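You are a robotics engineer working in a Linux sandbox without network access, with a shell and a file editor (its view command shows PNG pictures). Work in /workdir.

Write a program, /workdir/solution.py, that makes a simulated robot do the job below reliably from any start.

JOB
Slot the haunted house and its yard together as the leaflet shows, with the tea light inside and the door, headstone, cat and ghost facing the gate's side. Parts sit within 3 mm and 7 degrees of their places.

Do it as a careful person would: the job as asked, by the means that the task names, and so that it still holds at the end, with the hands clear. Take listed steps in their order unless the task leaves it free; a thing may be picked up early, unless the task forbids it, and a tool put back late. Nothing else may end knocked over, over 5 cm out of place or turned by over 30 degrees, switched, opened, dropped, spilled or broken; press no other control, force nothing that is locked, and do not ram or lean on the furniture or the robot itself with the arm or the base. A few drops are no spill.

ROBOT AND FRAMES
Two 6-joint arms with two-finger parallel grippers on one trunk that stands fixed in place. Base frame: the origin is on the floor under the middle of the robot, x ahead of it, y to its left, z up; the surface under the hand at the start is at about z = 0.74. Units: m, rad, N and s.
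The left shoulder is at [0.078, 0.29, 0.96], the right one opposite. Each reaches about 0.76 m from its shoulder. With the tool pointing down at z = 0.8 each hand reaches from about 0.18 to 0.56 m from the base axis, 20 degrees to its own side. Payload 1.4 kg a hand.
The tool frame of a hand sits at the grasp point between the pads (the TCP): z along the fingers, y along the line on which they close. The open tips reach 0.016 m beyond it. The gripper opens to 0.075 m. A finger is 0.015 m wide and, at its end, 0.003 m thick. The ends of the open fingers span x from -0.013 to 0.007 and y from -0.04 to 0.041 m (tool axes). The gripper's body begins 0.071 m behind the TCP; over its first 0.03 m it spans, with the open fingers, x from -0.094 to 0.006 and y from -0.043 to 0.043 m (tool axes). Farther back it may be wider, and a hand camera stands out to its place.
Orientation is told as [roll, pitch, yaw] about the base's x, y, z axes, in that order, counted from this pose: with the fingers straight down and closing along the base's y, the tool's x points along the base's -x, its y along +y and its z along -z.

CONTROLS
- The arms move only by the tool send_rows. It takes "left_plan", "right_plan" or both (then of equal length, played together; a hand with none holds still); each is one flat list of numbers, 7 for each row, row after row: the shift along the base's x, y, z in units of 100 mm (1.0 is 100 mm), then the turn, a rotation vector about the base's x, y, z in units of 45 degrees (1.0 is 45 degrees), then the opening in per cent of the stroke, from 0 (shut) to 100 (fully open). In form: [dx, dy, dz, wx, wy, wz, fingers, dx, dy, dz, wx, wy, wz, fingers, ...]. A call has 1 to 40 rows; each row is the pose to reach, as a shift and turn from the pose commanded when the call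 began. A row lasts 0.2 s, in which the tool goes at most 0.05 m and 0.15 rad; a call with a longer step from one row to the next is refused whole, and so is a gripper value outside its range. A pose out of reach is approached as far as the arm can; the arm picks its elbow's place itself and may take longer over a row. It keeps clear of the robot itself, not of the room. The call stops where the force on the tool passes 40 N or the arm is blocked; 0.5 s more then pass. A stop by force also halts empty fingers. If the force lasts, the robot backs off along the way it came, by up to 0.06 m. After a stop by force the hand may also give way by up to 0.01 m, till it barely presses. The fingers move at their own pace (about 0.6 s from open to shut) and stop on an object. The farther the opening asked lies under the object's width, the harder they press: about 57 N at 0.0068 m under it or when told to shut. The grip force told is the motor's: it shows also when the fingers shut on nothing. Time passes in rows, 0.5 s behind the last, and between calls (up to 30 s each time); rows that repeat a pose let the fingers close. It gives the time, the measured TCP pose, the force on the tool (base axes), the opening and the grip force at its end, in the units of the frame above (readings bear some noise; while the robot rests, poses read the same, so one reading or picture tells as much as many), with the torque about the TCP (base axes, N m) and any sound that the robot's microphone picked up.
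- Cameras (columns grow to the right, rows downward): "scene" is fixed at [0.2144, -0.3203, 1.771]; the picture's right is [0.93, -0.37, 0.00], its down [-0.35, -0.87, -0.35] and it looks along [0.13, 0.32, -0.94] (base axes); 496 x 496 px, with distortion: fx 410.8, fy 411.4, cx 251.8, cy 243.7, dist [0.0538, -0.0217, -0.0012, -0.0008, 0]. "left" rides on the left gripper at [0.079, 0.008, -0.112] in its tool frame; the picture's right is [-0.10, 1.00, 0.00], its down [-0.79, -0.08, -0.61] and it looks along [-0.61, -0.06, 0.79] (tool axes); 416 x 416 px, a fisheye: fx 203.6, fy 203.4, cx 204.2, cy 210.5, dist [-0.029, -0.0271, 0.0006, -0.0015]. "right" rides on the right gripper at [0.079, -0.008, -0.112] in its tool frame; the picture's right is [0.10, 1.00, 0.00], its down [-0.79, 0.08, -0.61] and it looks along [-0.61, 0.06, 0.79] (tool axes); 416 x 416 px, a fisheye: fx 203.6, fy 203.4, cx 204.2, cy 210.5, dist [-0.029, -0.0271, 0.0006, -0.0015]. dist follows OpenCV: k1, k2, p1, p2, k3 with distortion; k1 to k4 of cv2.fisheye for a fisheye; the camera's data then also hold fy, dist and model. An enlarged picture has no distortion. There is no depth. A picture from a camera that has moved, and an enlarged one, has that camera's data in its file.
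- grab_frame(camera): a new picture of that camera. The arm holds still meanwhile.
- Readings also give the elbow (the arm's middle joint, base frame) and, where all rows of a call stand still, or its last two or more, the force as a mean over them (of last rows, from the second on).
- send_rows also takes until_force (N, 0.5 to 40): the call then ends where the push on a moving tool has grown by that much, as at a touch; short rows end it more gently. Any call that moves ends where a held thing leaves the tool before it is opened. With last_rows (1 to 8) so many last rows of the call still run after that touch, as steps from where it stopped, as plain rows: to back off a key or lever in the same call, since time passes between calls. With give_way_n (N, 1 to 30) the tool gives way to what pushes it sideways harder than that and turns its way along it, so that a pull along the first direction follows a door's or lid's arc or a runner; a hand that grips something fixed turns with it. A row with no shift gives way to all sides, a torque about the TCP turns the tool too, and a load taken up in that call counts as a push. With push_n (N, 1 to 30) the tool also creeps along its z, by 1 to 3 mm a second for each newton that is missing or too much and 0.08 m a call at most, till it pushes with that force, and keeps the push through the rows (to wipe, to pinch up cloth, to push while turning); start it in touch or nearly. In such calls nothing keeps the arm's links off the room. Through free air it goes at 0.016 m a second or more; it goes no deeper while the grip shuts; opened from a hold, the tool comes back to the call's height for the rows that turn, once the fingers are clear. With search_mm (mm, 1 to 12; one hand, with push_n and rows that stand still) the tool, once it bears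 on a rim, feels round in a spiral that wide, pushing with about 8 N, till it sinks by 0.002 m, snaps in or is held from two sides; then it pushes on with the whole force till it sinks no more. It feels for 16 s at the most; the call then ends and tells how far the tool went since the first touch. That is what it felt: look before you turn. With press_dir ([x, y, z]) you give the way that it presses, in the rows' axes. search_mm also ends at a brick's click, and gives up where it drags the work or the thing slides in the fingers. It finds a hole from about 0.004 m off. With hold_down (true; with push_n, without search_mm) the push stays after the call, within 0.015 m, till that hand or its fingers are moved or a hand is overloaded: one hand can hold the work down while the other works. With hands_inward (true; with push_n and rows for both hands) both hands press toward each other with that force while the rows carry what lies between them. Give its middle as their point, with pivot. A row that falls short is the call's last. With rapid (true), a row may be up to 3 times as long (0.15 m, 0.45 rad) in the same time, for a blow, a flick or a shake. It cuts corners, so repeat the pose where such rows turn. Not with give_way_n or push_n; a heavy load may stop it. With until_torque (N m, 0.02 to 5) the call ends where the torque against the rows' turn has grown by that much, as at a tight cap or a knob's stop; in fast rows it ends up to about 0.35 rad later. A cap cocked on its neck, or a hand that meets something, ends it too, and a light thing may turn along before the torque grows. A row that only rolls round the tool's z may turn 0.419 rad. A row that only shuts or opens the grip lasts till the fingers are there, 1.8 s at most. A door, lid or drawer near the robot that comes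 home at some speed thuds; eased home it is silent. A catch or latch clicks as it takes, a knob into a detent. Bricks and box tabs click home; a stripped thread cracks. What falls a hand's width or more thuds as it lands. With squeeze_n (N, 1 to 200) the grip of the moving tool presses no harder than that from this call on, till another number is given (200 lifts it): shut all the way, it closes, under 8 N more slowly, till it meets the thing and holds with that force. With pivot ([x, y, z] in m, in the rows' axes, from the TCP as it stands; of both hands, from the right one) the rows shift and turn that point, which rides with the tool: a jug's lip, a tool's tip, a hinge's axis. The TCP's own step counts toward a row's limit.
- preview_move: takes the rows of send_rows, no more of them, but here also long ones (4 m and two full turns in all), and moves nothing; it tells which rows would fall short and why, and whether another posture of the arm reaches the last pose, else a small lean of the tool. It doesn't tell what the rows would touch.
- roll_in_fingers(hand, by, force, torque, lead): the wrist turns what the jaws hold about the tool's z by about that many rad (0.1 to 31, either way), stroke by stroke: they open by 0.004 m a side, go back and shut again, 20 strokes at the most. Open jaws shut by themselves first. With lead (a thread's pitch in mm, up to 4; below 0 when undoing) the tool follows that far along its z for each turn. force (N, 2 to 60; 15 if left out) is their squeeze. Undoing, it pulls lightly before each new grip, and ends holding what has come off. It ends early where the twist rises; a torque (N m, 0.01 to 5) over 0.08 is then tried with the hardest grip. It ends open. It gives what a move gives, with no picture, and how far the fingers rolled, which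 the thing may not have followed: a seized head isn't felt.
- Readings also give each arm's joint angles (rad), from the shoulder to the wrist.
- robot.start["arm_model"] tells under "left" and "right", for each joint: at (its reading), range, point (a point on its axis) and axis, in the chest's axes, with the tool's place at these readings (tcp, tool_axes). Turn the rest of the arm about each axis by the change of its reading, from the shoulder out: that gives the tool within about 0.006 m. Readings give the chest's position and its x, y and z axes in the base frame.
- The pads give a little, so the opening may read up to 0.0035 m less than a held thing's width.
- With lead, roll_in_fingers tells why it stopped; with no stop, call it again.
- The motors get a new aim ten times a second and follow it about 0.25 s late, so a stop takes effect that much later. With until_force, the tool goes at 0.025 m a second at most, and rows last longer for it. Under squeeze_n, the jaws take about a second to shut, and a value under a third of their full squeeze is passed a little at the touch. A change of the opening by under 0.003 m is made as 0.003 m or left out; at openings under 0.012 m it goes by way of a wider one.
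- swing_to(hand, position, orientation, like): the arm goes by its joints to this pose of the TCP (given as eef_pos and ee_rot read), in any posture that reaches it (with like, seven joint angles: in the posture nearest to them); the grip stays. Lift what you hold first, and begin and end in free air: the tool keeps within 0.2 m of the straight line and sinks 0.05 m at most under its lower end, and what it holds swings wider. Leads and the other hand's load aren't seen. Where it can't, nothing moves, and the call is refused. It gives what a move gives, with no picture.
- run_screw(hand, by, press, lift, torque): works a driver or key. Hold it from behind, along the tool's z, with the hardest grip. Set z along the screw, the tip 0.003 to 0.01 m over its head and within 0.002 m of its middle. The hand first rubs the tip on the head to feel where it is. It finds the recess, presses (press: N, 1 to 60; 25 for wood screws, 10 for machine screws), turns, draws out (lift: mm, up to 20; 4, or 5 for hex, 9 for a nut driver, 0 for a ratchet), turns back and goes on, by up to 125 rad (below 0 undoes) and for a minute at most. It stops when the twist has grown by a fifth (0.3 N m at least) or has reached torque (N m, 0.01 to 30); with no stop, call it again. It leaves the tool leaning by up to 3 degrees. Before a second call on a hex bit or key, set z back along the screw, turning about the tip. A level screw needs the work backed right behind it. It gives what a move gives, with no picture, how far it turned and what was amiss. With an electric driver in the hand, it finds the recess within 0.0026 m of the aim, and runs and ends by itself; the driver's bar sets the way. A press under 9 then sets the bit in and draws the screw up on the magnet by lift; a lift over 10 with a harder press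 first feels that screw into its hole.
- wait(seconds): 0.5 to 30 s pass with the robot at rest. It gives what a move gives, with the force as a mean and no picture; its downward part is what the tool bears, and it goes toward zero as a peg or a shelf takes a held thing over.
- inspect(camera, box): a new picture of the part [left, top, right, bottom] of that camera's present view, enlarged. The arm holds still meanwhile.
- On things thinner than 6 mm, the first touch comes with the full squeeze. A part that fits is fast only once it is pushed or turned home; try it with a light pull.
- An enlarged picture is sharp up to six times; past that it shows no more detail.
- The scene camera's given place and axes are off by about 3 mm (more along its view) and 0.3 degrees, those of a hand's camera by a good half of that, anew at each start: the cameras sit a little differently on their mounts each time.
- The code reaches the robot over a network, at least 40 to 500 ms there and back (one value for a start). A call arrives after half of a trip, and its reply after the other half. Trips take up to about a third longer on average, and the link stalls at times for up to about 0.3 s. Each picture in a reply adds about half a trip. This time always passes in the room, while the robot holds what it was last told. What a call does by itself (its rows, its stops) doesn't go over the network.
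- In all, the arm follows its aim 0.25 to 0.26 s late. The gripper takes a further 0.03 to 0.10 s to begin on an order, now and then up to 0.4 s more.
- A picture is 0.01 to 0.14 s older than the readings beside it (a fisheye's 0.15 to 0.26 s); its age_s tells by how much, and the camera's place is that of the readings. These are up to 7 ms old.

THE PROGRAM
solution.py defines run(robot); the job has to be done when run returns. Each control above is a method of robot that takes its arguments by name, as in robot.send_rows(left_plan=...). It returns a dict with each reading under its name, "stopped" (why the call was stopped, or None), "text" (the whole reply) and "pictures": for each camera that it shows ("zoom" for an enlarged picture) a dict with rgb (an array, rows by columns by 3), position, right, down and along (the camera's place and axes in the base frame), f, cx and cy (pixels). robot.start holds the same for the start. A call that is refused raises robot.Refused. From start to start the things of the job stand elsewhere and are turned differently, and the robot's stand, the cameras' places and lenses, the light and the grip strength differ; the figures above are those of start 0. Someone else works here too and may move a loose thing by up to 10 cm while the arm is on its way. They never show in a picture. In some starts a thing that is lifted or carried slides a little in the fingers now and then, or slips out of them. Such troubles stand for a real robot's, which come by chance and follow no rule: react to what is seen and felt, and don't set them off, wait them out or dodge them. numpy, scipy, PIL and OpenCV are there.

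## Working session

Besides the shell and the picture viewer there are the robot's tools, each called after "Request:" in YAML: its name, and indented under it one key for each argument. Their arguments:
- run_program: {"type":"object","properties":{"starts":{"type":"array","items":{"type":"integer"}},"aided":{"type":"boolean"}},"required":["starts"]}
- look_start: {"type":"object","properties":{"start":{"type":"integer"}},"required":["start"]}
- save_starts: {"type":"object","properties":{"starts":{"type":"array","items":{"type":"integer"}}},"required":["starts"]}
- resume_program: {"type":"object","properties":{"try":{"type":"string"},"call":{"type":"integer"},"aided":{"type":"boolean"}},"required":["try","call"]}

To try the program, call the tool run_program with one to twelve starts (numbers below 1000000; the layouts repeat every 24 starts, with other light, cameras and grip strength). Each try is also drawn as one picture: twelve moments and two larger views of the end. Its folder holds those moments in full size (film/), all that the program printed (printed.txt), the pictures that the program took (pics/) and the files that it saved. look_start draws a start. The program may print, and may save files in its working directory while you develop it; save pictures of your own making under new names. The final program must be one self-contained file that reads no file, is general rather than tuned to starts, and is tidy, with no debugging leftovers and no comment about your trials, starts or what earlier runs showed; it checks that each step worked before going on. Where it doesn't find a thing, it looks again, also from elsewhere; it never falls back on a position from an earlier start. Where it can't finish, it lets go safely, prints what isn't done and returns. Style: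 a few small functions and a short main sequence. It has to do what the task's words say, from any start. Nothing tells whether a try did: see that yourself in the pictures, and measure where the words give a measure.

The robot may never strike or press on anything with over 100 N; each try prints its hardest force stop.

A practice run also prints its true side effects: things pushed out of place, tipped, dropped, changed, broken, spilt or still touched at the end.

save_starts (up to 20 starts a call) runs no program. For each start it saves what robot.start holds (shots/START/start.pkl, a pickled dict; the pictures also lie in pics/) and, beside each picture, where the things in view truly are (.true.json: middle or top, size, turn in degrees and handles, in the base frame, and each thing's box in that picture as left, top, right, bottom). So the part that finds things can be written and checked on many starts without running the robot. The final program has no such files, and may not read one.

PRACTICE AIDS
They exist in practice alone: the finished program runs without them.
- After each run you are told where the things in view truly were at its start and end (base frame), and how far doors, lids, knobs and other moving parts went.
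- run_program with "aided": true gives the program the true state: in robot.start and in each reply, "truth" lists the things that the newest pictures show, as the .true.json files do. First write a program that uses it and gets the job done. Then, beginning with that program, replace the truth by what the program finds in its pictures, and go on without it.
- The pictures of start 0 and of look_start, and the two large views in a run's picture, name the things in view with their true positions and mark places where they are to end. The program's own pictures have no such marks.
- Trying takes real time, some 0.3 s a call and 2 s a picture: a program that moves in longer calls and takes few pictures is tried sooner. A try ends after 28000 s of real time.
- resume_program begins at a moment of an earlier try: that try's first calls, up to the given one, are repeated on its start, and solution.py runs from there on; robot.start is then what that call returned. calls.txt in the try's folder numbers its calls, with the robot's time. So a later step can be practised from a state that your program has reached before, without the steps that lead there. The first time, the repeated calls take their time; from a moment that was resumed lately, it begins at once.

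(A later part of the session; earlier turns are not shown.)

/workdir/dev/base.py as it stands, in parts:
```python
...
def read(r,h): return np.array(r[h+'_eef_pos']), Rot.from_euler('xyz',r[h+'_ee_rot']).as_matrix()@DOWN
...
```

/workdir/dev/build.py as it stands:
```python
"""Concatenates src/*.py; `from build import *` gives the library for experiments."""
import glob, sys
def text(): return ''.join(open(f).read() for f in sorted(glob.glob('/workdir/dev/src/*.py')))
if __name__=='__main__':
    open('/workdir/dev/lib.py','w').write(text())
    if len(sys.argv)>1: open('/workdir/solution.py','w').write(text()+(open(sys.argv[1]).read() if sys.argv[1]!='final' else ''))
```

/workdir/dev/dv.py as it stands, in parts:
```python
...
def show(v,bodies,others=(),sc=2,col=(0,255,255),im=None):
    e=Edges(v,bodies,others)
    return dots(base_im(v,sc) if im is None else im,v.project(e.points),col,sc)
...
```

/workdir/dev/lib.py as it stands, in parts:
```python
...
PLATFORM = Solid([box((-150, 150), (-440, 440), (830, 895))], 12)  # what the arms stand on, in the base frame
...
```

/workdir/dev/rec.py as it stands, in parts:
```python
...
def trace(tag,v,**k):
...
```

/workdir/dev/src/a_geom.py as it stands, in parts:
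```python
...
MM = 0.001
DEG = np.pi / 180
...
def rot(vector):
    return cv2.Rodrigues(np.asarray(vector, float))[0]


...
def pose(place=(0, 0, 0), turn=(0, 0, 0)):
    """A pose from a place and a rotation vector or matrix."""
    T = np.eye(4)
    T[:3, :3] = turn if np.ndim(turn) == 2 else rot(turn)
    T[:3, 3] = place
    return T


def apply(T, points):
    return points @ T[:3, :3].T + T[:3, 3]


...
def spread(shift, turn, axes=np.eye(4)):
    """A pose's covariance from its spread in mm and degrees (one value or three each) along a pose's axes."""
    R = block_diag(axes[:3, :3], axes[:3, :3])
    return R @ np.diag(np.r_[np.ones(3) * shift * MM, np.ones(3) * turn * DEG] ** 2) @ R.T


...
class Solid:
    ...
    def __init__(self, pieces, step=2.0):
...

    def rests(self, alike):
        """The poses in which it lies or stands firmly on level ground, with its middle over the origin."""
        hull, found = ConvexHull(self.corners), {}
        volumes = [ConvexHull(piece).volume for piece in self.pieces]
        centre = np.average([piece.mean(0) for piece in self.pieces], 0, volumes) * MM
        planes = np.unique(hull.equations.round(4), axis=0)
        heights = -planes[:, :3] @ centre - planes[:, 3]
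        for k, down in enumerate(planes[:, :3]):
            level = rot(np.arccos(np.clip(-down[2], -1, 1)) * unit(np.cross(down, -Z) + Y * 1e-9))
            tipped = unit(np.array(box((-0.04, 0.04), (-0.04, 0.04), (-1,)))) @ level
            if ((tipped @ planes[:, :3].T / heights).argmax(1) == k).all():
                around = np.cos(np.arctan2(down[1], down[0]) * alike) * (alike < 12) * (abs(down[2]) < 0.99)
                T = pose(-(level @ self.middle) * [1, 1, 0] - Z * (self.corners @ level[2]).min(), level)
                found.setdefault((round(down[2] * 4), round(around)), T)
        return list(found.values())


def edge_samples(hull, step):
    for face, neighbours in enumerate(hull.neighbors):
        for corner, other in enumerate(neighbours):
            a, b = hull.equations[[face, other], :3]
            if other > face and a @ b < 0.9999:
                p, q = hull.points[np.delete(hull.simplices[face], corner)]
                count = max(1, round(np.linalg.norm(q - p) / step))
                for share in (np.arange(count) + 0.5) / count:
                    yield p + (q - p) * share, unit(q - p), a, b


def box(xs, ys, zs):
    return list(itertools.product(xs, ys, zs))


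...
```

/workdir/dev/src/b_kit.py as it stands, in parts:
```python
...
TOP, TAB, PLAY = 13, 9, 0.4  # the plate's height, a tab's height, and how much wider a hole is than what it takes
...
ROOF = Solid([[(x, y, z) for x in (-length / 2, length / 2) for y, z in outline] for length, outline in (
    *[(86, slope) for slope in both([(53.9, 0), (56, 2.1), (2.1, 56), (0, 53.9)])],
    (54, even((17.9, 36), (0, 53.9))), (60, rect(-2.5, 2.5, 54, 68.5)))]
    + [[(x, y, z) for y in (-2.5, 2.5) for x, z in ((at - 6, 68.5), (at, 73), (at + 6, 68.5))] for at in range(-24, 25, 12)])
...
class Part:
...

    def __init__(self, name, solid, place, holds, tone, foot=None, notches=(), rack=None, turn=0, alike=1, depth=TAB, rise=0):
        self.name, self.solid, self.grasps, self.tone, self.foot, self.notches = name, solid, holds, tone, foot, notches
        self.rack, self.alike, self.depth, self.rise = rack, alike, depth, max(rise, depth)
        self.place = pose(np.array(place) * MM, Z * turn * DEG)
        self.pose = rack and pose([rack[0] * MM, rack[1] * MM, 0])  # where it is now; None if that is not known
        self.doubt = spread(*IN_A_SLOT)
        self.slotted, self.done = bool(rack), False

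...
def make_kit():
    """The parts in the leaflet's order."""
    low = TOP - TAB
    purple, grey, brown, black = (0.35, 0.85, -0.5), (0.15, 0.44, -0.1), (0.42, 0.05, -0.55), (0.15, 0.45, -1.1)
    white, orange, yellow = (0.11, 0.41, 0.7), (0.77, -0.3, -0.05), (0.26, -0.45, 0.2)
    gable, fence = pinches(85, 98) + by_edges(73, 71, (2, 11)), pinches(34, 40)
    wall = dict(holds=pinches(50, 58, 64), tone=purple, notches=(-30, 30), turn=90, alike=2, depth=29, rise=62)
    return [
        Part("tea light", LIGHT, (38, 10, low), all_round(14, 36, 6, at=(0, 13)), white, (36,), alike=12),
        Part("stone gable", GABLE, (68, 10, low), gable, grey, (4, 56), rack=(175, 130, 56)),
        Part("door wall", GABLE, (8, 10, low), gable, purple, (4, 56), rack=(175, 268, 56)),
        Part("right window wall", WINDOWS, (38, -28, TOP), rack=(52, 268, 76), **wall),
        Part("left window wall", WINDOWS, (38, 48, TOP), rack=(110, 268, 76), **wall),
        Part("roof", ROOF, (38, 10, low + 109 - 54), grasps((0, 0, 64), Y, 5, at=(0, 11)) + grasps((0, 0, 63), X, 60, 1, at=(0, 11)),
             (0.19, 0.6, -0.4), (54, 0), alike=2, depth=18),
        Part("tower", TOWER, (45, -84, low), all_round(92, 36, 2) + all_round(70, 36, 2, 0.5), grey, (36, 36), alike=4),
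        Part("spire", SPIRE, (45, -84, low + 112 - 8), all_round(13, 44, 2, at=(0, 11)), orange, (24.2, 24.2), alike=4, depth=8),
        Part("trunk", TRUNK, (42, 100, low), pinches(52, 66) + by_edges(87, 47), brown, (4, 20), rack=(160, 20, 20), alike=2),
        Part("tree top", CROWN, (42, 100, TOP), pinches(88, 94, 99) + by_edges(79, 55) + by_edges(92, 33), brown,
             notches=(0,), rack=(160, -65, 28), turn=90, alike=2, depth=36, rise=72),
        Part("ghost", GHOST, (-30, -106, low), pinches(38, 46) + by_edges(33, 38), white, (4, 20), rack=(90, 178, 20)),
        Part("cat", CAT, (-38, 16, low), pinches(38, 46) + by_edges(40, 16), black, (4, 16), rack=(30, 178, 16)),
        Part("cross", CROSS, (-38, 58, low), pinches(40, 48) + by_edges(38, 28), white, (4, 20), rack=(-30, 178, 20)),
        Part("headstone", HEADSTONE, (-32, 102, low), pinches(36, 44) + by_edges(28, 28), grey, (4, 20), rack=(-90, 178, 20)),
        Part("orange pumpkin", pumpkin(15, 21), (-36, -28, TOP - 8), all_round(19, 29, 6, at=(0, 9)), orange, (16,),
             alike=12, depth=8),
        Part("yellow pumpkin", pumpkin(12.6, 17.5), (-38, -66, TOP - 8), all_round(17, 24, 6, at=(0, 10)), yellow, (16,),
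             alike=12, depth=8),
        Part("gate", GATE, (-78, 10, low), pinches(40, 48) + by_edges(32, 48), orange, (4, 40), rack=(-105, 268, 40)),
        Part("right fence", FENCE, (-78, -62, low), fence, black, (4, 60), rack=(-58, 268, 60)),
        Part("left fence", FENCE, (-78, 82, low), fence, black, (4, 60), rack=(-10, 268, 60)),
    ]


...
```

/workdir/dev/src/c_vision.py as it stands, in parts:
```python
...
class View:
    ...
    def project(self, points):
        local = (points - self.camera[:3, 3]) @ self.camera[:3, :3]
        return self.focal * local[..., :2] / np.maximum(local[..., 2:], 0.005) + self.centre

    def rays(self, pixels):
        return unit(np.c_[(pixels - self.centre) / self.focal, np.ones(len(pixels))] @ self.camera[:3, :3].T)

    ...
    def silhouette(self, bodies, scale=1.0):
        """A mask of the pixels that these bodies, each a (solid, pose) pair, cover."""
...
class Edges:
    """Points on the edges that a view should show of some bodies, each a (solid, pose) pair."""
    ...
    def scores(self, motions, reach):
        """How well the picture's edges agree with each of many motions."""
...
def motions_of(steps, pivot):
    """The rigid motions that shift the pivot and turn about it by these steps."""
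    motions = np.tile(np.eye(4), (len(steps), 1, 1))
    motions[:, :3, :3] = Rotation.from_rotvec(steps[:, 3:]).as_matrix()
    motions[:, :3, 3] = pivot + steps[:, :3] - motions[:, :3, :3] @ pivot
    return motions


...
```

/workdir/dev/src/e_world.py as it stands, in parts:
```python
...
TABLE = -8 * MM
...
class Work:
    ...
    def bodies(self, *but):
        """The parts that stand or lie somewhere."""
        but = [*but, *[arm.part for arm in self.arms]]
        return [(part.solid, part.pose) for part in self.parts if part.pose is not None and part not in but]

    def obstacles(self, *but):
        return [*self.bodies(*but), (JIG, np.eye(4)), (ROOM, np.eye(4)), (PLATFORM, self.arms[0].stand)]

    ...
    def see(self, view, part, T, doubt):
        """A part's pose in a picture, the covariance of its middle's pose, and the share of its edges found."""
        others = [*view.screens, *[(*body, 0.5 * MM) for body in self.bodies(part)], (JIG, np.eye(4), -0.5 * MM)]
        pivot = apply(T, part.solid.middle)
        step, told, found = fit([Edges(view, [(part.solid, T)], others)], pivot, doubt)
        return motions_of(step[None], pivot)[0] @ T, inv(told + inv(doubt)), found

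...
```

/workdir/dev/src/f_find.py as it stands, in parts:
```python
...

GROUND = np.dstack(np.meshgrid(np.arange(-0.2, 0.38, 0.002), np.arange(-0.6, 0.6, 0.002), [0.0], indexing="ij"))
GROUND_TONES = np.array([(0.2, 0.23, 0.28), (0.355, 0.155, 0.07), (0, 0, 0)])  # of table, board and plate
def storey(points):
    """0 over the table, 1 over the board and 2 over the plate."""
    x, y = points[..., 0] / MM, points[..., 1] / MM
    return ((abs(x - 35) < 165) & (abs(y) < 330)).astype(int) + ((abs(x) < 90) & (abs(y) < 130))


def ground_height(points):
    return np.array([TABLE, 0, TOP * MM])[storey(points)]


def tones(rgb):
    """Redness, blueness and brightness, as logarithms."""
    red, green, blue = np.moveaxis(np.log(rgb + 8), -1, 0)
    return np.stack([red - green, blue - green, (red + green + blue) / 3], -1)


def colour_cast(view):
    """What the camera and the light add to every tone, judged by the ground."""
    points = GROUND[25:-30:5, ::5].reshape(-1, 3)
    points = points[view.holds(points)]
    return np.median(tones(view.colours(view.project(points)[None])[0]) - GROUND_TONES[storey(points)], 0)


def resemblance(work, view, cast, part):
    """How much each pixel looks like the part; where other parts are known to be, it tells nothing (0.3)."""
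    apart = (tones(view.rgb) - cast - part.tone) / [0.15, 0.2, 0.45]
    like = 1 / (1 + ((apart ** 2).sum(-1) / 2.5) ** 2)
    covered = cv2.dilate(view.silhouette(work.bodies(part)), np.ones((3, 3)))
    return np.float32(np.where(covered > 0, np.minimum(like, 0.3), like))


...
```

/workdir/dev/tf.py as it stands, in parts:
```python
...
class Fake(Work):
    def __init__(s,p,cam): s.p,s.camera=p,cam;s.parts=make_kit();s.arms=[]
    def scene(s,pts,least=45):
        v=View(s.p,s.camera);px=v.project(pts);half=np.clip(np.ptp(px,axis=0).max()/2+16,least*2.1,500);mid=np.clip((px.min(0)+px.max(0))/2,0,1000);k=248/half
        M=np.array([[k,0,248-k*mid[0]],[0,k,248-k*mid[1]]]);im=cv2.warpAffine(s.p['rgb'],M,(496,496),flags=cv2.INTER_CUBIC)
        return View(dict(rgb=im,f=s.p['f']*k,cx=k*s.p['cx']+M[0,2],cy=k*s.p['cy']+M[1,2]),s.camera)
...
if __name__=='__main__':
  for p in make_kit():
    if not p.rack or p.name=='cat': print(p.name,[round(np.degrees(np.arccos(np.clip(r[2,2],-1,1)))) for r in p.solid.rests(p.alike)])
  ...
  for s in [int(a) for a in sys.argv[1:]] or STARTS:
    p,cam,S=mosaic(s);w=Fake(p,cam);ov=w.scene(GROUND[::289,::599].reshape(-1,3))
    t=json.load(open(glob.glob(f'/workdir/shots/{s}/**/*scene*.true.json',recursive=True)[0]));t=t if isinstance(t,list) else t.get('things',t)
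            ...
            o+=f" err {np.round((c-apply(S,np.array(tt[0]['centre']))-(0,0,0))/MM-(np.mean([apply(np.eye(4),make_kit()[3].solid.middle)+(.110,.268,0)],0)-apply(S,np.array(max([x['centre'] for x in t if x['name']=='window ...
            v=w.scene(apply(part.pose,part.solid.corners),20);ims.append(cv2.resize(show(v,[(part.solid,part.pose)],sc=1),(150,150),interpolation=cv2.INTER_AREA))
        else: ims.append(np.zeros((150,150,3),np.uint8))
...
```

View /workdir/dev/a.png

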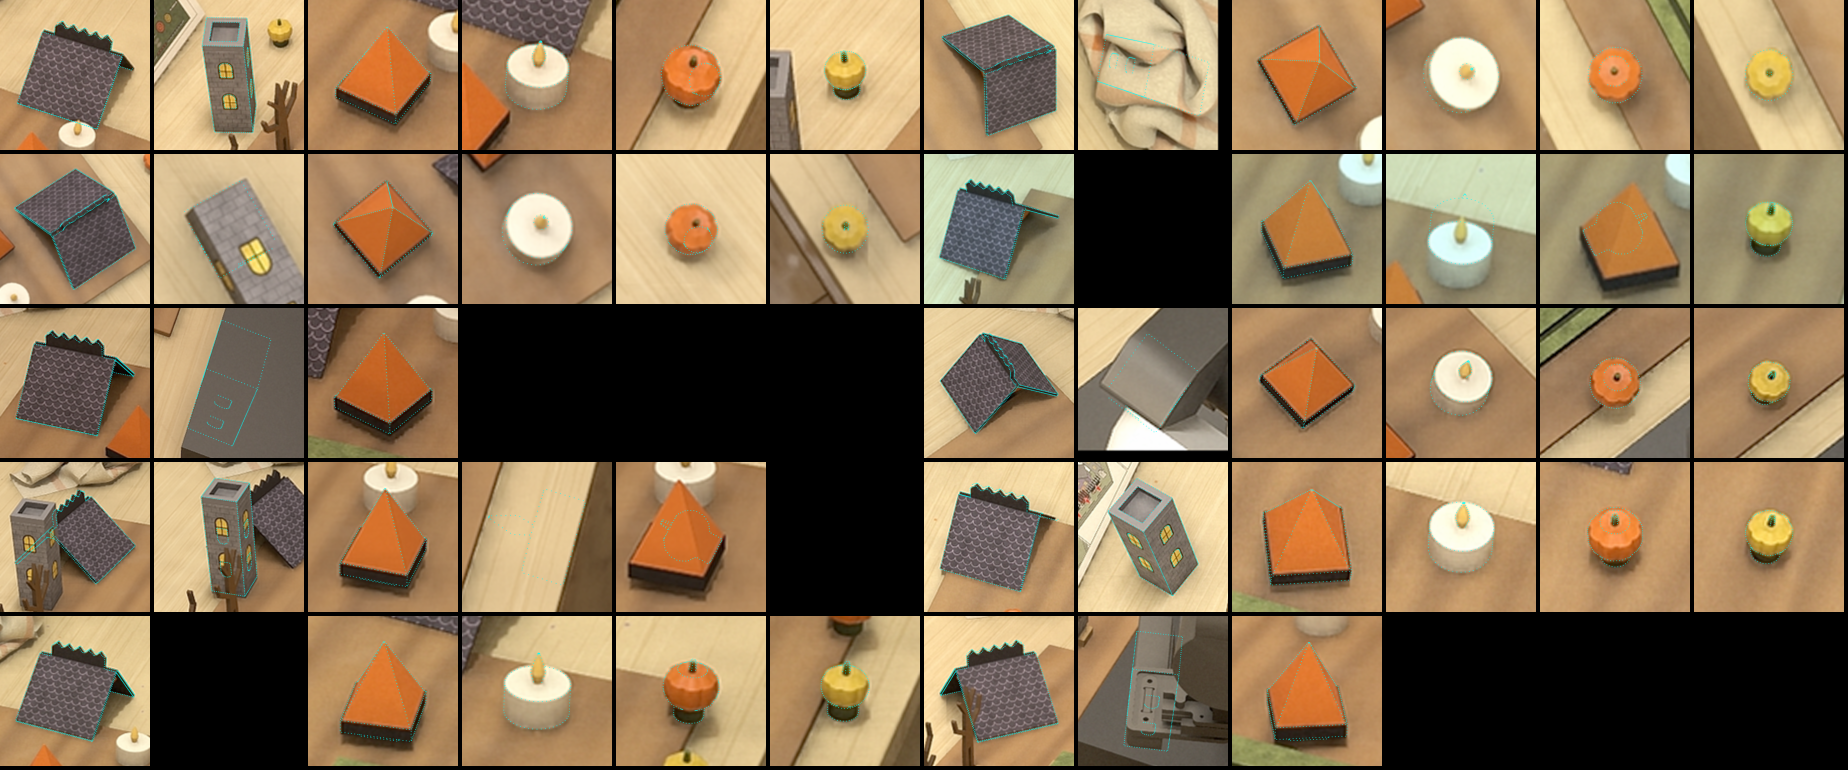

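```bash
cd /workdir/dev; python3 - <<'E'
s=open('src/a_geom.py').read()
a=s.index("\n    def rests(");b=s.index("\n\ndef edge_samples(")
s=s[:a]+'''
    def resting(self, turn):
        """Its pose when it is so turned and lies on level ground with its middle over the origin."""
        R = rot(turn)
        return pose(-(R @ self.middle) * [1, 1, 0] - Z * (self.corners @ R[2]).min(), R)
'''+s[b:]
open('src/a_geom.py','w').write(s)
s=open('src/f_find.py').read()
a=s.index("def resemblance(")
s=s[:a]+'''def resemblance(view, cast, part):
    """How much each pixel looks like the part, and unlike the ground."""
    shades = tones(view.rgb) - cast

    def like(tone, leeway):
        return 1 / (1 + (((shades - np.float32(tone)) ** 2) @ np.float32(leeway) ** -2 / 2.5) ** 2)

    ground = np.max([like(tone, (0.04, 0.06, 0.35)) for tone in GROUND_TONES], 0)
    return np.float32(like(part.tone, (0.13, 0.2, 0.45)) * (1 - ground))


def blobs(view, like, part):
    """Places where something of the part's colour and size may lie, the likeliest first."""
    ground = GROUND + Z * np.sort(part.solid.reach)[0]
    like = cv2.remap(like, np.float32(view.project(ground)), None, cv2.INTER_LINEAR)
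    size = max(np.sort(part.solid.reach)[:2].mean() / 0.002 * 0.7, 4)
    match = cv2.GaussianBlur(like, (0, 0), size) - cv2.GaussianBlur(like, (0, 0), 2.5 * size)
    for _ in range(5):
        best = np.unravel_index(match.argmax(), match.shape)
        if match[best] > 0.04:
            yield ground[best]
        cv2.circle(match, (int(best[1]), int(best[0])), int(part.solid.radius / 0.003) + 5, 0, -1)


def slid(T, middle, eye, ray, lift):
    """The pose shifted so that a point of it lies on this ray from the eye, higher by lift."""
    return pose(eye + ray * (middle[2] + lift - eye[2]) / ray[2] - middle) @ T


def guesses(view, like, part, place):
    """Each way of resting and each heading, shifted to where its outline covers most of the part's colour."""
    eye = view.camera[:3, 3]
    scale = min(1, 16 * np.linalg.norm(place - eye) / view.focal / part.solid.radius)
    gain = np.pad(cv2.resize(like - 0.3, (round(view.size * scale),) * 2, interpolation=cv2.INTER_AREA), 14, "edge")
    for tilt in part.tilts:
        for heading in np.arange(0, 360 if tilt else 360 / part.alike, 30 if part.alike == 12 else 15):
            T = pose(place * [1, 1, 0], Z * heading * DEG) @ part.solid.resting(Y * tilt * DEG)
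            _, score, _, shift = cv2.minMaxLoc(cv2.matchTemplate(gain, view.silhouette([(part.solid, T)], scale), cv2.TM_CCORR))
            middle = apply(T, part.solid.middle)
            ray = view.rays(view.project(middle[None]) + (np.array(shift) - 14) / scale)[0]
            for height in (TABLE, 0, TOP * MM):
                U = slid(T, middle, eye, ray, height)
                below = ground_height(apply(U, part.solid.middle) + np.array(box((-4, 4), (-4, 4), (0,))) * MM)
                if height in below:
                    yield score, U


def resting_doubt(part, T):
    """How far a part that seems to rest so may be off: little in height and tilt where it stands on level ground."""
    corners = apply(T, part.solid.corners)
    feet = corners[corners[:, 2] < corners[:, 2].min() + 2 * MM]
    level = np.ptp(storey(feet[:, None] + np.array(box((-5, 5), (-5, 5), (0,))) * MM)) == 0
    if T[2, 2] < 0.9 or not (level or part.solid is not ROOF):
        return spread((4, 4, 4), (7, 7, 10))
    return spread((4, 4, 0.4 if level else 4), (0.3, 0.3, 8 if part.alike < 12 else 0.3))


def identify(work, view, cast, part, place):
    """The part's best pose near a place in this picture, as (score, pose, doubt)."""
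    like, covered = resemblance(view, cast, part), view.silhouette(work.screens(part))
    options = sorted(guesses(view, np.where(covered > 0, np.minimum(like, 0.3), like), part, place), key=lambda o: -o[0])
    nudges = motions_of(np.array(list(itertools.product(*[(-2 * MM, 0, 2 * MM)] * 2, *[(0,)] * 4))), place)

    def edge_score(T):
        edges = Edges(view, [(part.solid, T)])
        return edges.scores(nudges, 6).max() / (len(edges.points) + 10) if len(edges.points) > 5 else -1

    options = sorted([T for score, T in options[:40] if score > 0.6 * options[0][0]], key=edge_score, reverse=True)
    best = (0, None, None)
    for T in options[:4] + [T for T in options[4:] if T[2, 2] > 0.9][:1]:
        T, doubt, found = work.see(view, part, T, resting_doubt(part, T))
        mask = view.silhouette([(part.solid, T)])
        shown = (like * mask * (1 - covered)).sum() / (mask.sum() + 1)
        best = max(best, (found * min(1, shown / 0.4) * (1 if T[2, 2] > 0.9 else 0.93), T, doubt), key=lambda b: b[0])
    return best


def spot(work, part, overview, look):
    """Seeks the part in an overview and in closer pictures, which look(points) takes. Returns whether it was found."""
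    cast, best = colour_cast(overview), (0, None, None)
    covered = cv2.dilate(overview.silhouette(work.screens(part)), np.ones((3, 3)))
    for place in blobs(overview, resemblance(overview, cast, part) * (1 - covered), part):
        view = look(place + np.array(box(*[(-1, 1)] * 2, (0,))) * (part.solid.radius + 0.02))
        result = identify(work, view, cast, part, place)
        trace("spot", view, part=part.name, T=result[1], score=result[0], at=place / MM)
        best = max(best, result, key=lambda b: b[0])
        if best[0] > 0.66:
            break
    if best[0] > 0.45:
        _, part.pose, part.doubt = best
        part.slotted = False
    return best[0] > 0.45
'''
s=s.replace("np.arange(-0.2, 0.38, 0.002)","np.arange(-0.176, 0.36, 0.002)").replace("GROUND[25:-30:5, ::5]","GROUND[12:-20:5, ::5]")
open('src/f_find.py','w').write(s)
s=open('src/b_kit.py').read()
s=s.replace("""    def __init__(self, name, solid, place, holds, tone, foot=None, notches=(), rack=None, turn=0, alike=1, depth=TAB, rise=0):
""","""    def __init__(self, name, solid, place, holds, tone, foot=None, notches=(), rack=None, turn=0, alike=1, depth=TAB, rise=0,
                 tilts=(0,)):
""").replace("        self.place = pose(np","        self.tilts = (90, -90) if rack else tilts  # about y, in which it may lie about loose\n        self.place = pose(np")
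s=s.replace("white, (36,), alike=12)","white, (36,), alike=12, tilts=(0, 90))").replace("grey, (36, 36), alike=4)","grey, (36, 36), alike=4, tilts=(0, 90))")
s=s.replace("alike=12, depth=8)","alike=12, depth=8, tilts=(0, 70, 95))").replace("alike=4, depth=8)","alike=4, depth=8, tilts=(0, 40, 115))")
open('src/b_kit.py','w').write(s)
s=open('src/e_world.py').read()
s=s.replace('''    def obstacles(self''','''    def screens(self, *but):
        """What may stand between a camera and a part: other parts, and the robot where it is parked."""
        parked = [body for arm in self.arms if arm.parked() for body in arm.bodies(arm.aim, arm.opening)]
        return [*self.bodies(*but), *parked, (PLATFORM, self.arms[0].stand)]

    def obstacles(self''',1)
open('src/e_world.py','w').write(s)
s=open('tf.py').read()
s=s.replace("def __init__(s,p,cam): s.p,s.camera=p,cam;s.parts=make_kit();s.arms=[]","def __init__(s,p,cam,S): s.p,s.camera=p,cam;s.parts=make_kit();s.arms=[];s.S=S\n    def screens(s,*b): return s.bodies(*b)+[(PLATFORM,s.S)]")
s=s.replace("Fake(p,cam)","Fake(p,cam,S)").replace(";k=248/half\n",";k=min(248/half,1.3);n=int(2*k*half)\n").replace("248-k*","n/2-k*").replace("(496,496)","(n,n)")
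a=s.index("  for p in make_kit():");b=s.index("  ims=[]")
s=s[:a]+s[b:]
s=s.replace("show(v,[(part.solid,part.pose)],sc=1),(150,150)","show(v,[(part.solid,part.pose)],sc=2),(150,150)")
open('tf.py','w').write(s)
E
python3 build.py; timeout 500 python3 tf.py
```

```text
2 roof            True  0.28 0.00 0.28 0.78 1.2s tilt 3 low -7.3 err [-0.2 -3.7  0.7] 4
2 tower           True  0.94 0.4s tilt 0 low -8.2 err [-0.1 -1.  -0.1] 0
2 spire           True  0.90 0.5s tilt 0 low -0.0 err [-0.2 -0.5  0.6] 0
2 tea light       True  0.79 0.3s tilt 0 low -0.0 err [ 0.  -1.8 -0.3] 0
2 orange pumpkin  True  0.80 0.2s tilt 0 low -8.0 [-141.   -2.    9.]
2 yellow pumpkin  True  0.88 0.2s tilt 0 low -8.0 [ 250. -207.    8.]
3 roof            True  0.85 1.0s tilt 9 low -10.4 err [ 0.4  0.  -2.7] 9
3 tower           True  0.91 0.4s tilt 0 low -8.1 err [ 0.1 -0.6 -0. ] 0
3 spire           True  0.92 0.4s tilt 0 low -0.0 err [ 0.4 -0.4  0.7] 0
3 tea light       True  0.76 0.2s tilt 0 low -0.0 err [ 0.5 -0.1 -0.3] 0
3 orange pumpkin  True  0.70 0.2s tilt 0 low -0.8 [-125.  -70.   17.]
3 yellow pumpkin  True  0.75 0.2s tilt 0 low -8.0 [-150. -216.    8.]
4 roof            True  0.78 0.7s tilt 0 low -0.2 err [-0.9 -0.6  0.5] 0
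4 tower           True  0.92 0.4s tilt 88 low -13.5 err [ 2.8 -1.  -0.8] 90
4 spire           True  0.83 0.4s tilt 0 low -0.0 err [-0.5 -0.1  0.6] 0
4 tea light       True  0.80 0.4s tilt 0 low -0.0 err [-0.4  0.2 -0.3] 0
4 orange pumpkin  True  0.78 0.2s tilt 0 low -8.0 [ 264. -242.    9.]
4 yellow pumpkin  True  0.65 0.2s tilt 0 low -8.0 [-154. -308.    8.]
5 roof            True  0.80 0.5s tilt 8 low -15.9 err [ 3.6 -7.3 -7.7] 9
5 tower           True  0.89 0.5s tilt 90 low -10.4 err [ 0.7 -1.  -1.9] 90
5 spire           True  0.88 0.6s tilt 0 low -0.0 err [ 0.2 -0.   0.6] 0
5 tea light       False  0.38 0.35 0.39 0.34 0.38 1.5s
5 orange pumpkin  True  0.80 0.2s tilt 0 low -8.1 [-139.   50.    9.]
5 yellow pumpkin  True  0.79 0.2s tilt 0 low -0.0 [ -83. -209.   16.]
7 roof            False  0.10 0.04 0.07 0.05 0.05 1.6s
7 tower           False  0.37 0.24 0.24 0.44 0.31 3.5s
7 spire           True  0.73 0.3s tilt 0 low -0.1 err [0.2 0.4 0.6] 0
7 tea light       True  0.37 0.51 0.49 0.00 0.00 1.0s tilt 82 low -9.8 err [354.5 219.3  -8.4] 0
7 orange pumpkin  False  0.0s
7 yellow pumpkin  False  0.0s
11 roof            True  0.85 0.6s tilt 6 low -12.7 err [ 2.2 -2.2 -4.7] 6
11 tower           True  0.86 0.3s tilt 89 low -10.1 err [ 1.1 -0.7 -1.4] 90
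11 spire           True  0.95 0.6s tilt 0 low -0.0 err [ 0.5 -0.3  0.6] 0
11 tea light       True  0.81 0.3s tilt 0 low -0.0 err [ 0.8 -0.7 -0.3] 0
11 orange pumpkin  True  0.83 0.2s tilt 0 low -0.2 [-128.  -48.   17.]
11 yellow pumpkin  True  0.78 0.2s tilt 0 low -0.0 [-109. -197.   16.]
13 roof            True  0.54 0.00 0.7s tilt 3 low -11.3 err [ 2.5 -6.5 -3.7] 4
13 tower           True  0.31 0.92 0.8s tilt 0 low -8.0 err [  6.5 -12.8  -7.9] 0
13 spire           True  0.85 0.5s tilt 0 low -0.0 err [-0.1  0.6  0.6] 0
13 tea light       True  0.39 0.52 0.32 0.00 0.00 0.7s tilt 103 low -8.5 err [339.2 259.2 -10.2] 0
13 orange pumpkin  True  0.77 0.3s tilt 0 low -0.0 [ -72. -167.   17.]
13 yellow pumpkin  False  0.0s
14 roof            True  0.26 0.76 1.0s tilt 4 low -8.1 err [ 0.1 -0.1  0.1] 4
14 tower           True  0.90 0.4s tilt 0 low -8.1 err [-0.1 -0.5 -0. ] 0
14 spire           True  0.89 0.3s tilt 0 low -0.0 err [-0.2  0.3  0.6] 0
14 tea light       False  0.40 0.43 0.45 0.40 0.26 1.5s
14 orange pumpkin  True  0.77 0.3s tilt 0 low 0.0 [ 110. -176.   18.]
14 yellow pumpkin  True  0.80 0.3s tilt 0 low -0.0 [ -57. -217.   16.]
17 roof            True  0.67 0.8s tilt 4 low -14.1 err [ 4.1 -9.9 -6. ] 4
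17 tower           True  0.83 0.5s tilt 75 low -26.6 err [ 11.9 -22.5 -16.7] 77
17 spire           True  0.77 0.6s tilt 0 low -0.1 err [ 1.3 -1.   0.6] 0
17 tea light       True  0.75 0.3s tilt 0 low -0.0 err [ 1.4 -2.3 -0.3] 0
17 orange pumpkin  True  0.73 0.4s tilt 0 low -0.3 [-126. -299.   17.]
17 yellow pumpkin  True  0.76 0.3s tilt 0 low -8.6 [-141. -234.    7.]
18 roof            True  0.71 0.8s tilt 4 low -5.8 err [0.2 3.6 2.3] 4
18 tower           True  0.86 0.4s tilt 89 low -13.0 err [ 3.9 -4.6 -4. ] 90
18 spire           True  0.79 0.7s tilt 0 low -0.2 err [ 1.9 -0.7  0.5] 0
18 tea light       True  0.75 0.3s tilt 0 low -0.0 err [ 3.  -2.3 -0.2] 0
18 orange pumpkin  False  0.0s
18 yellow pumpkin  False  0.0s
```

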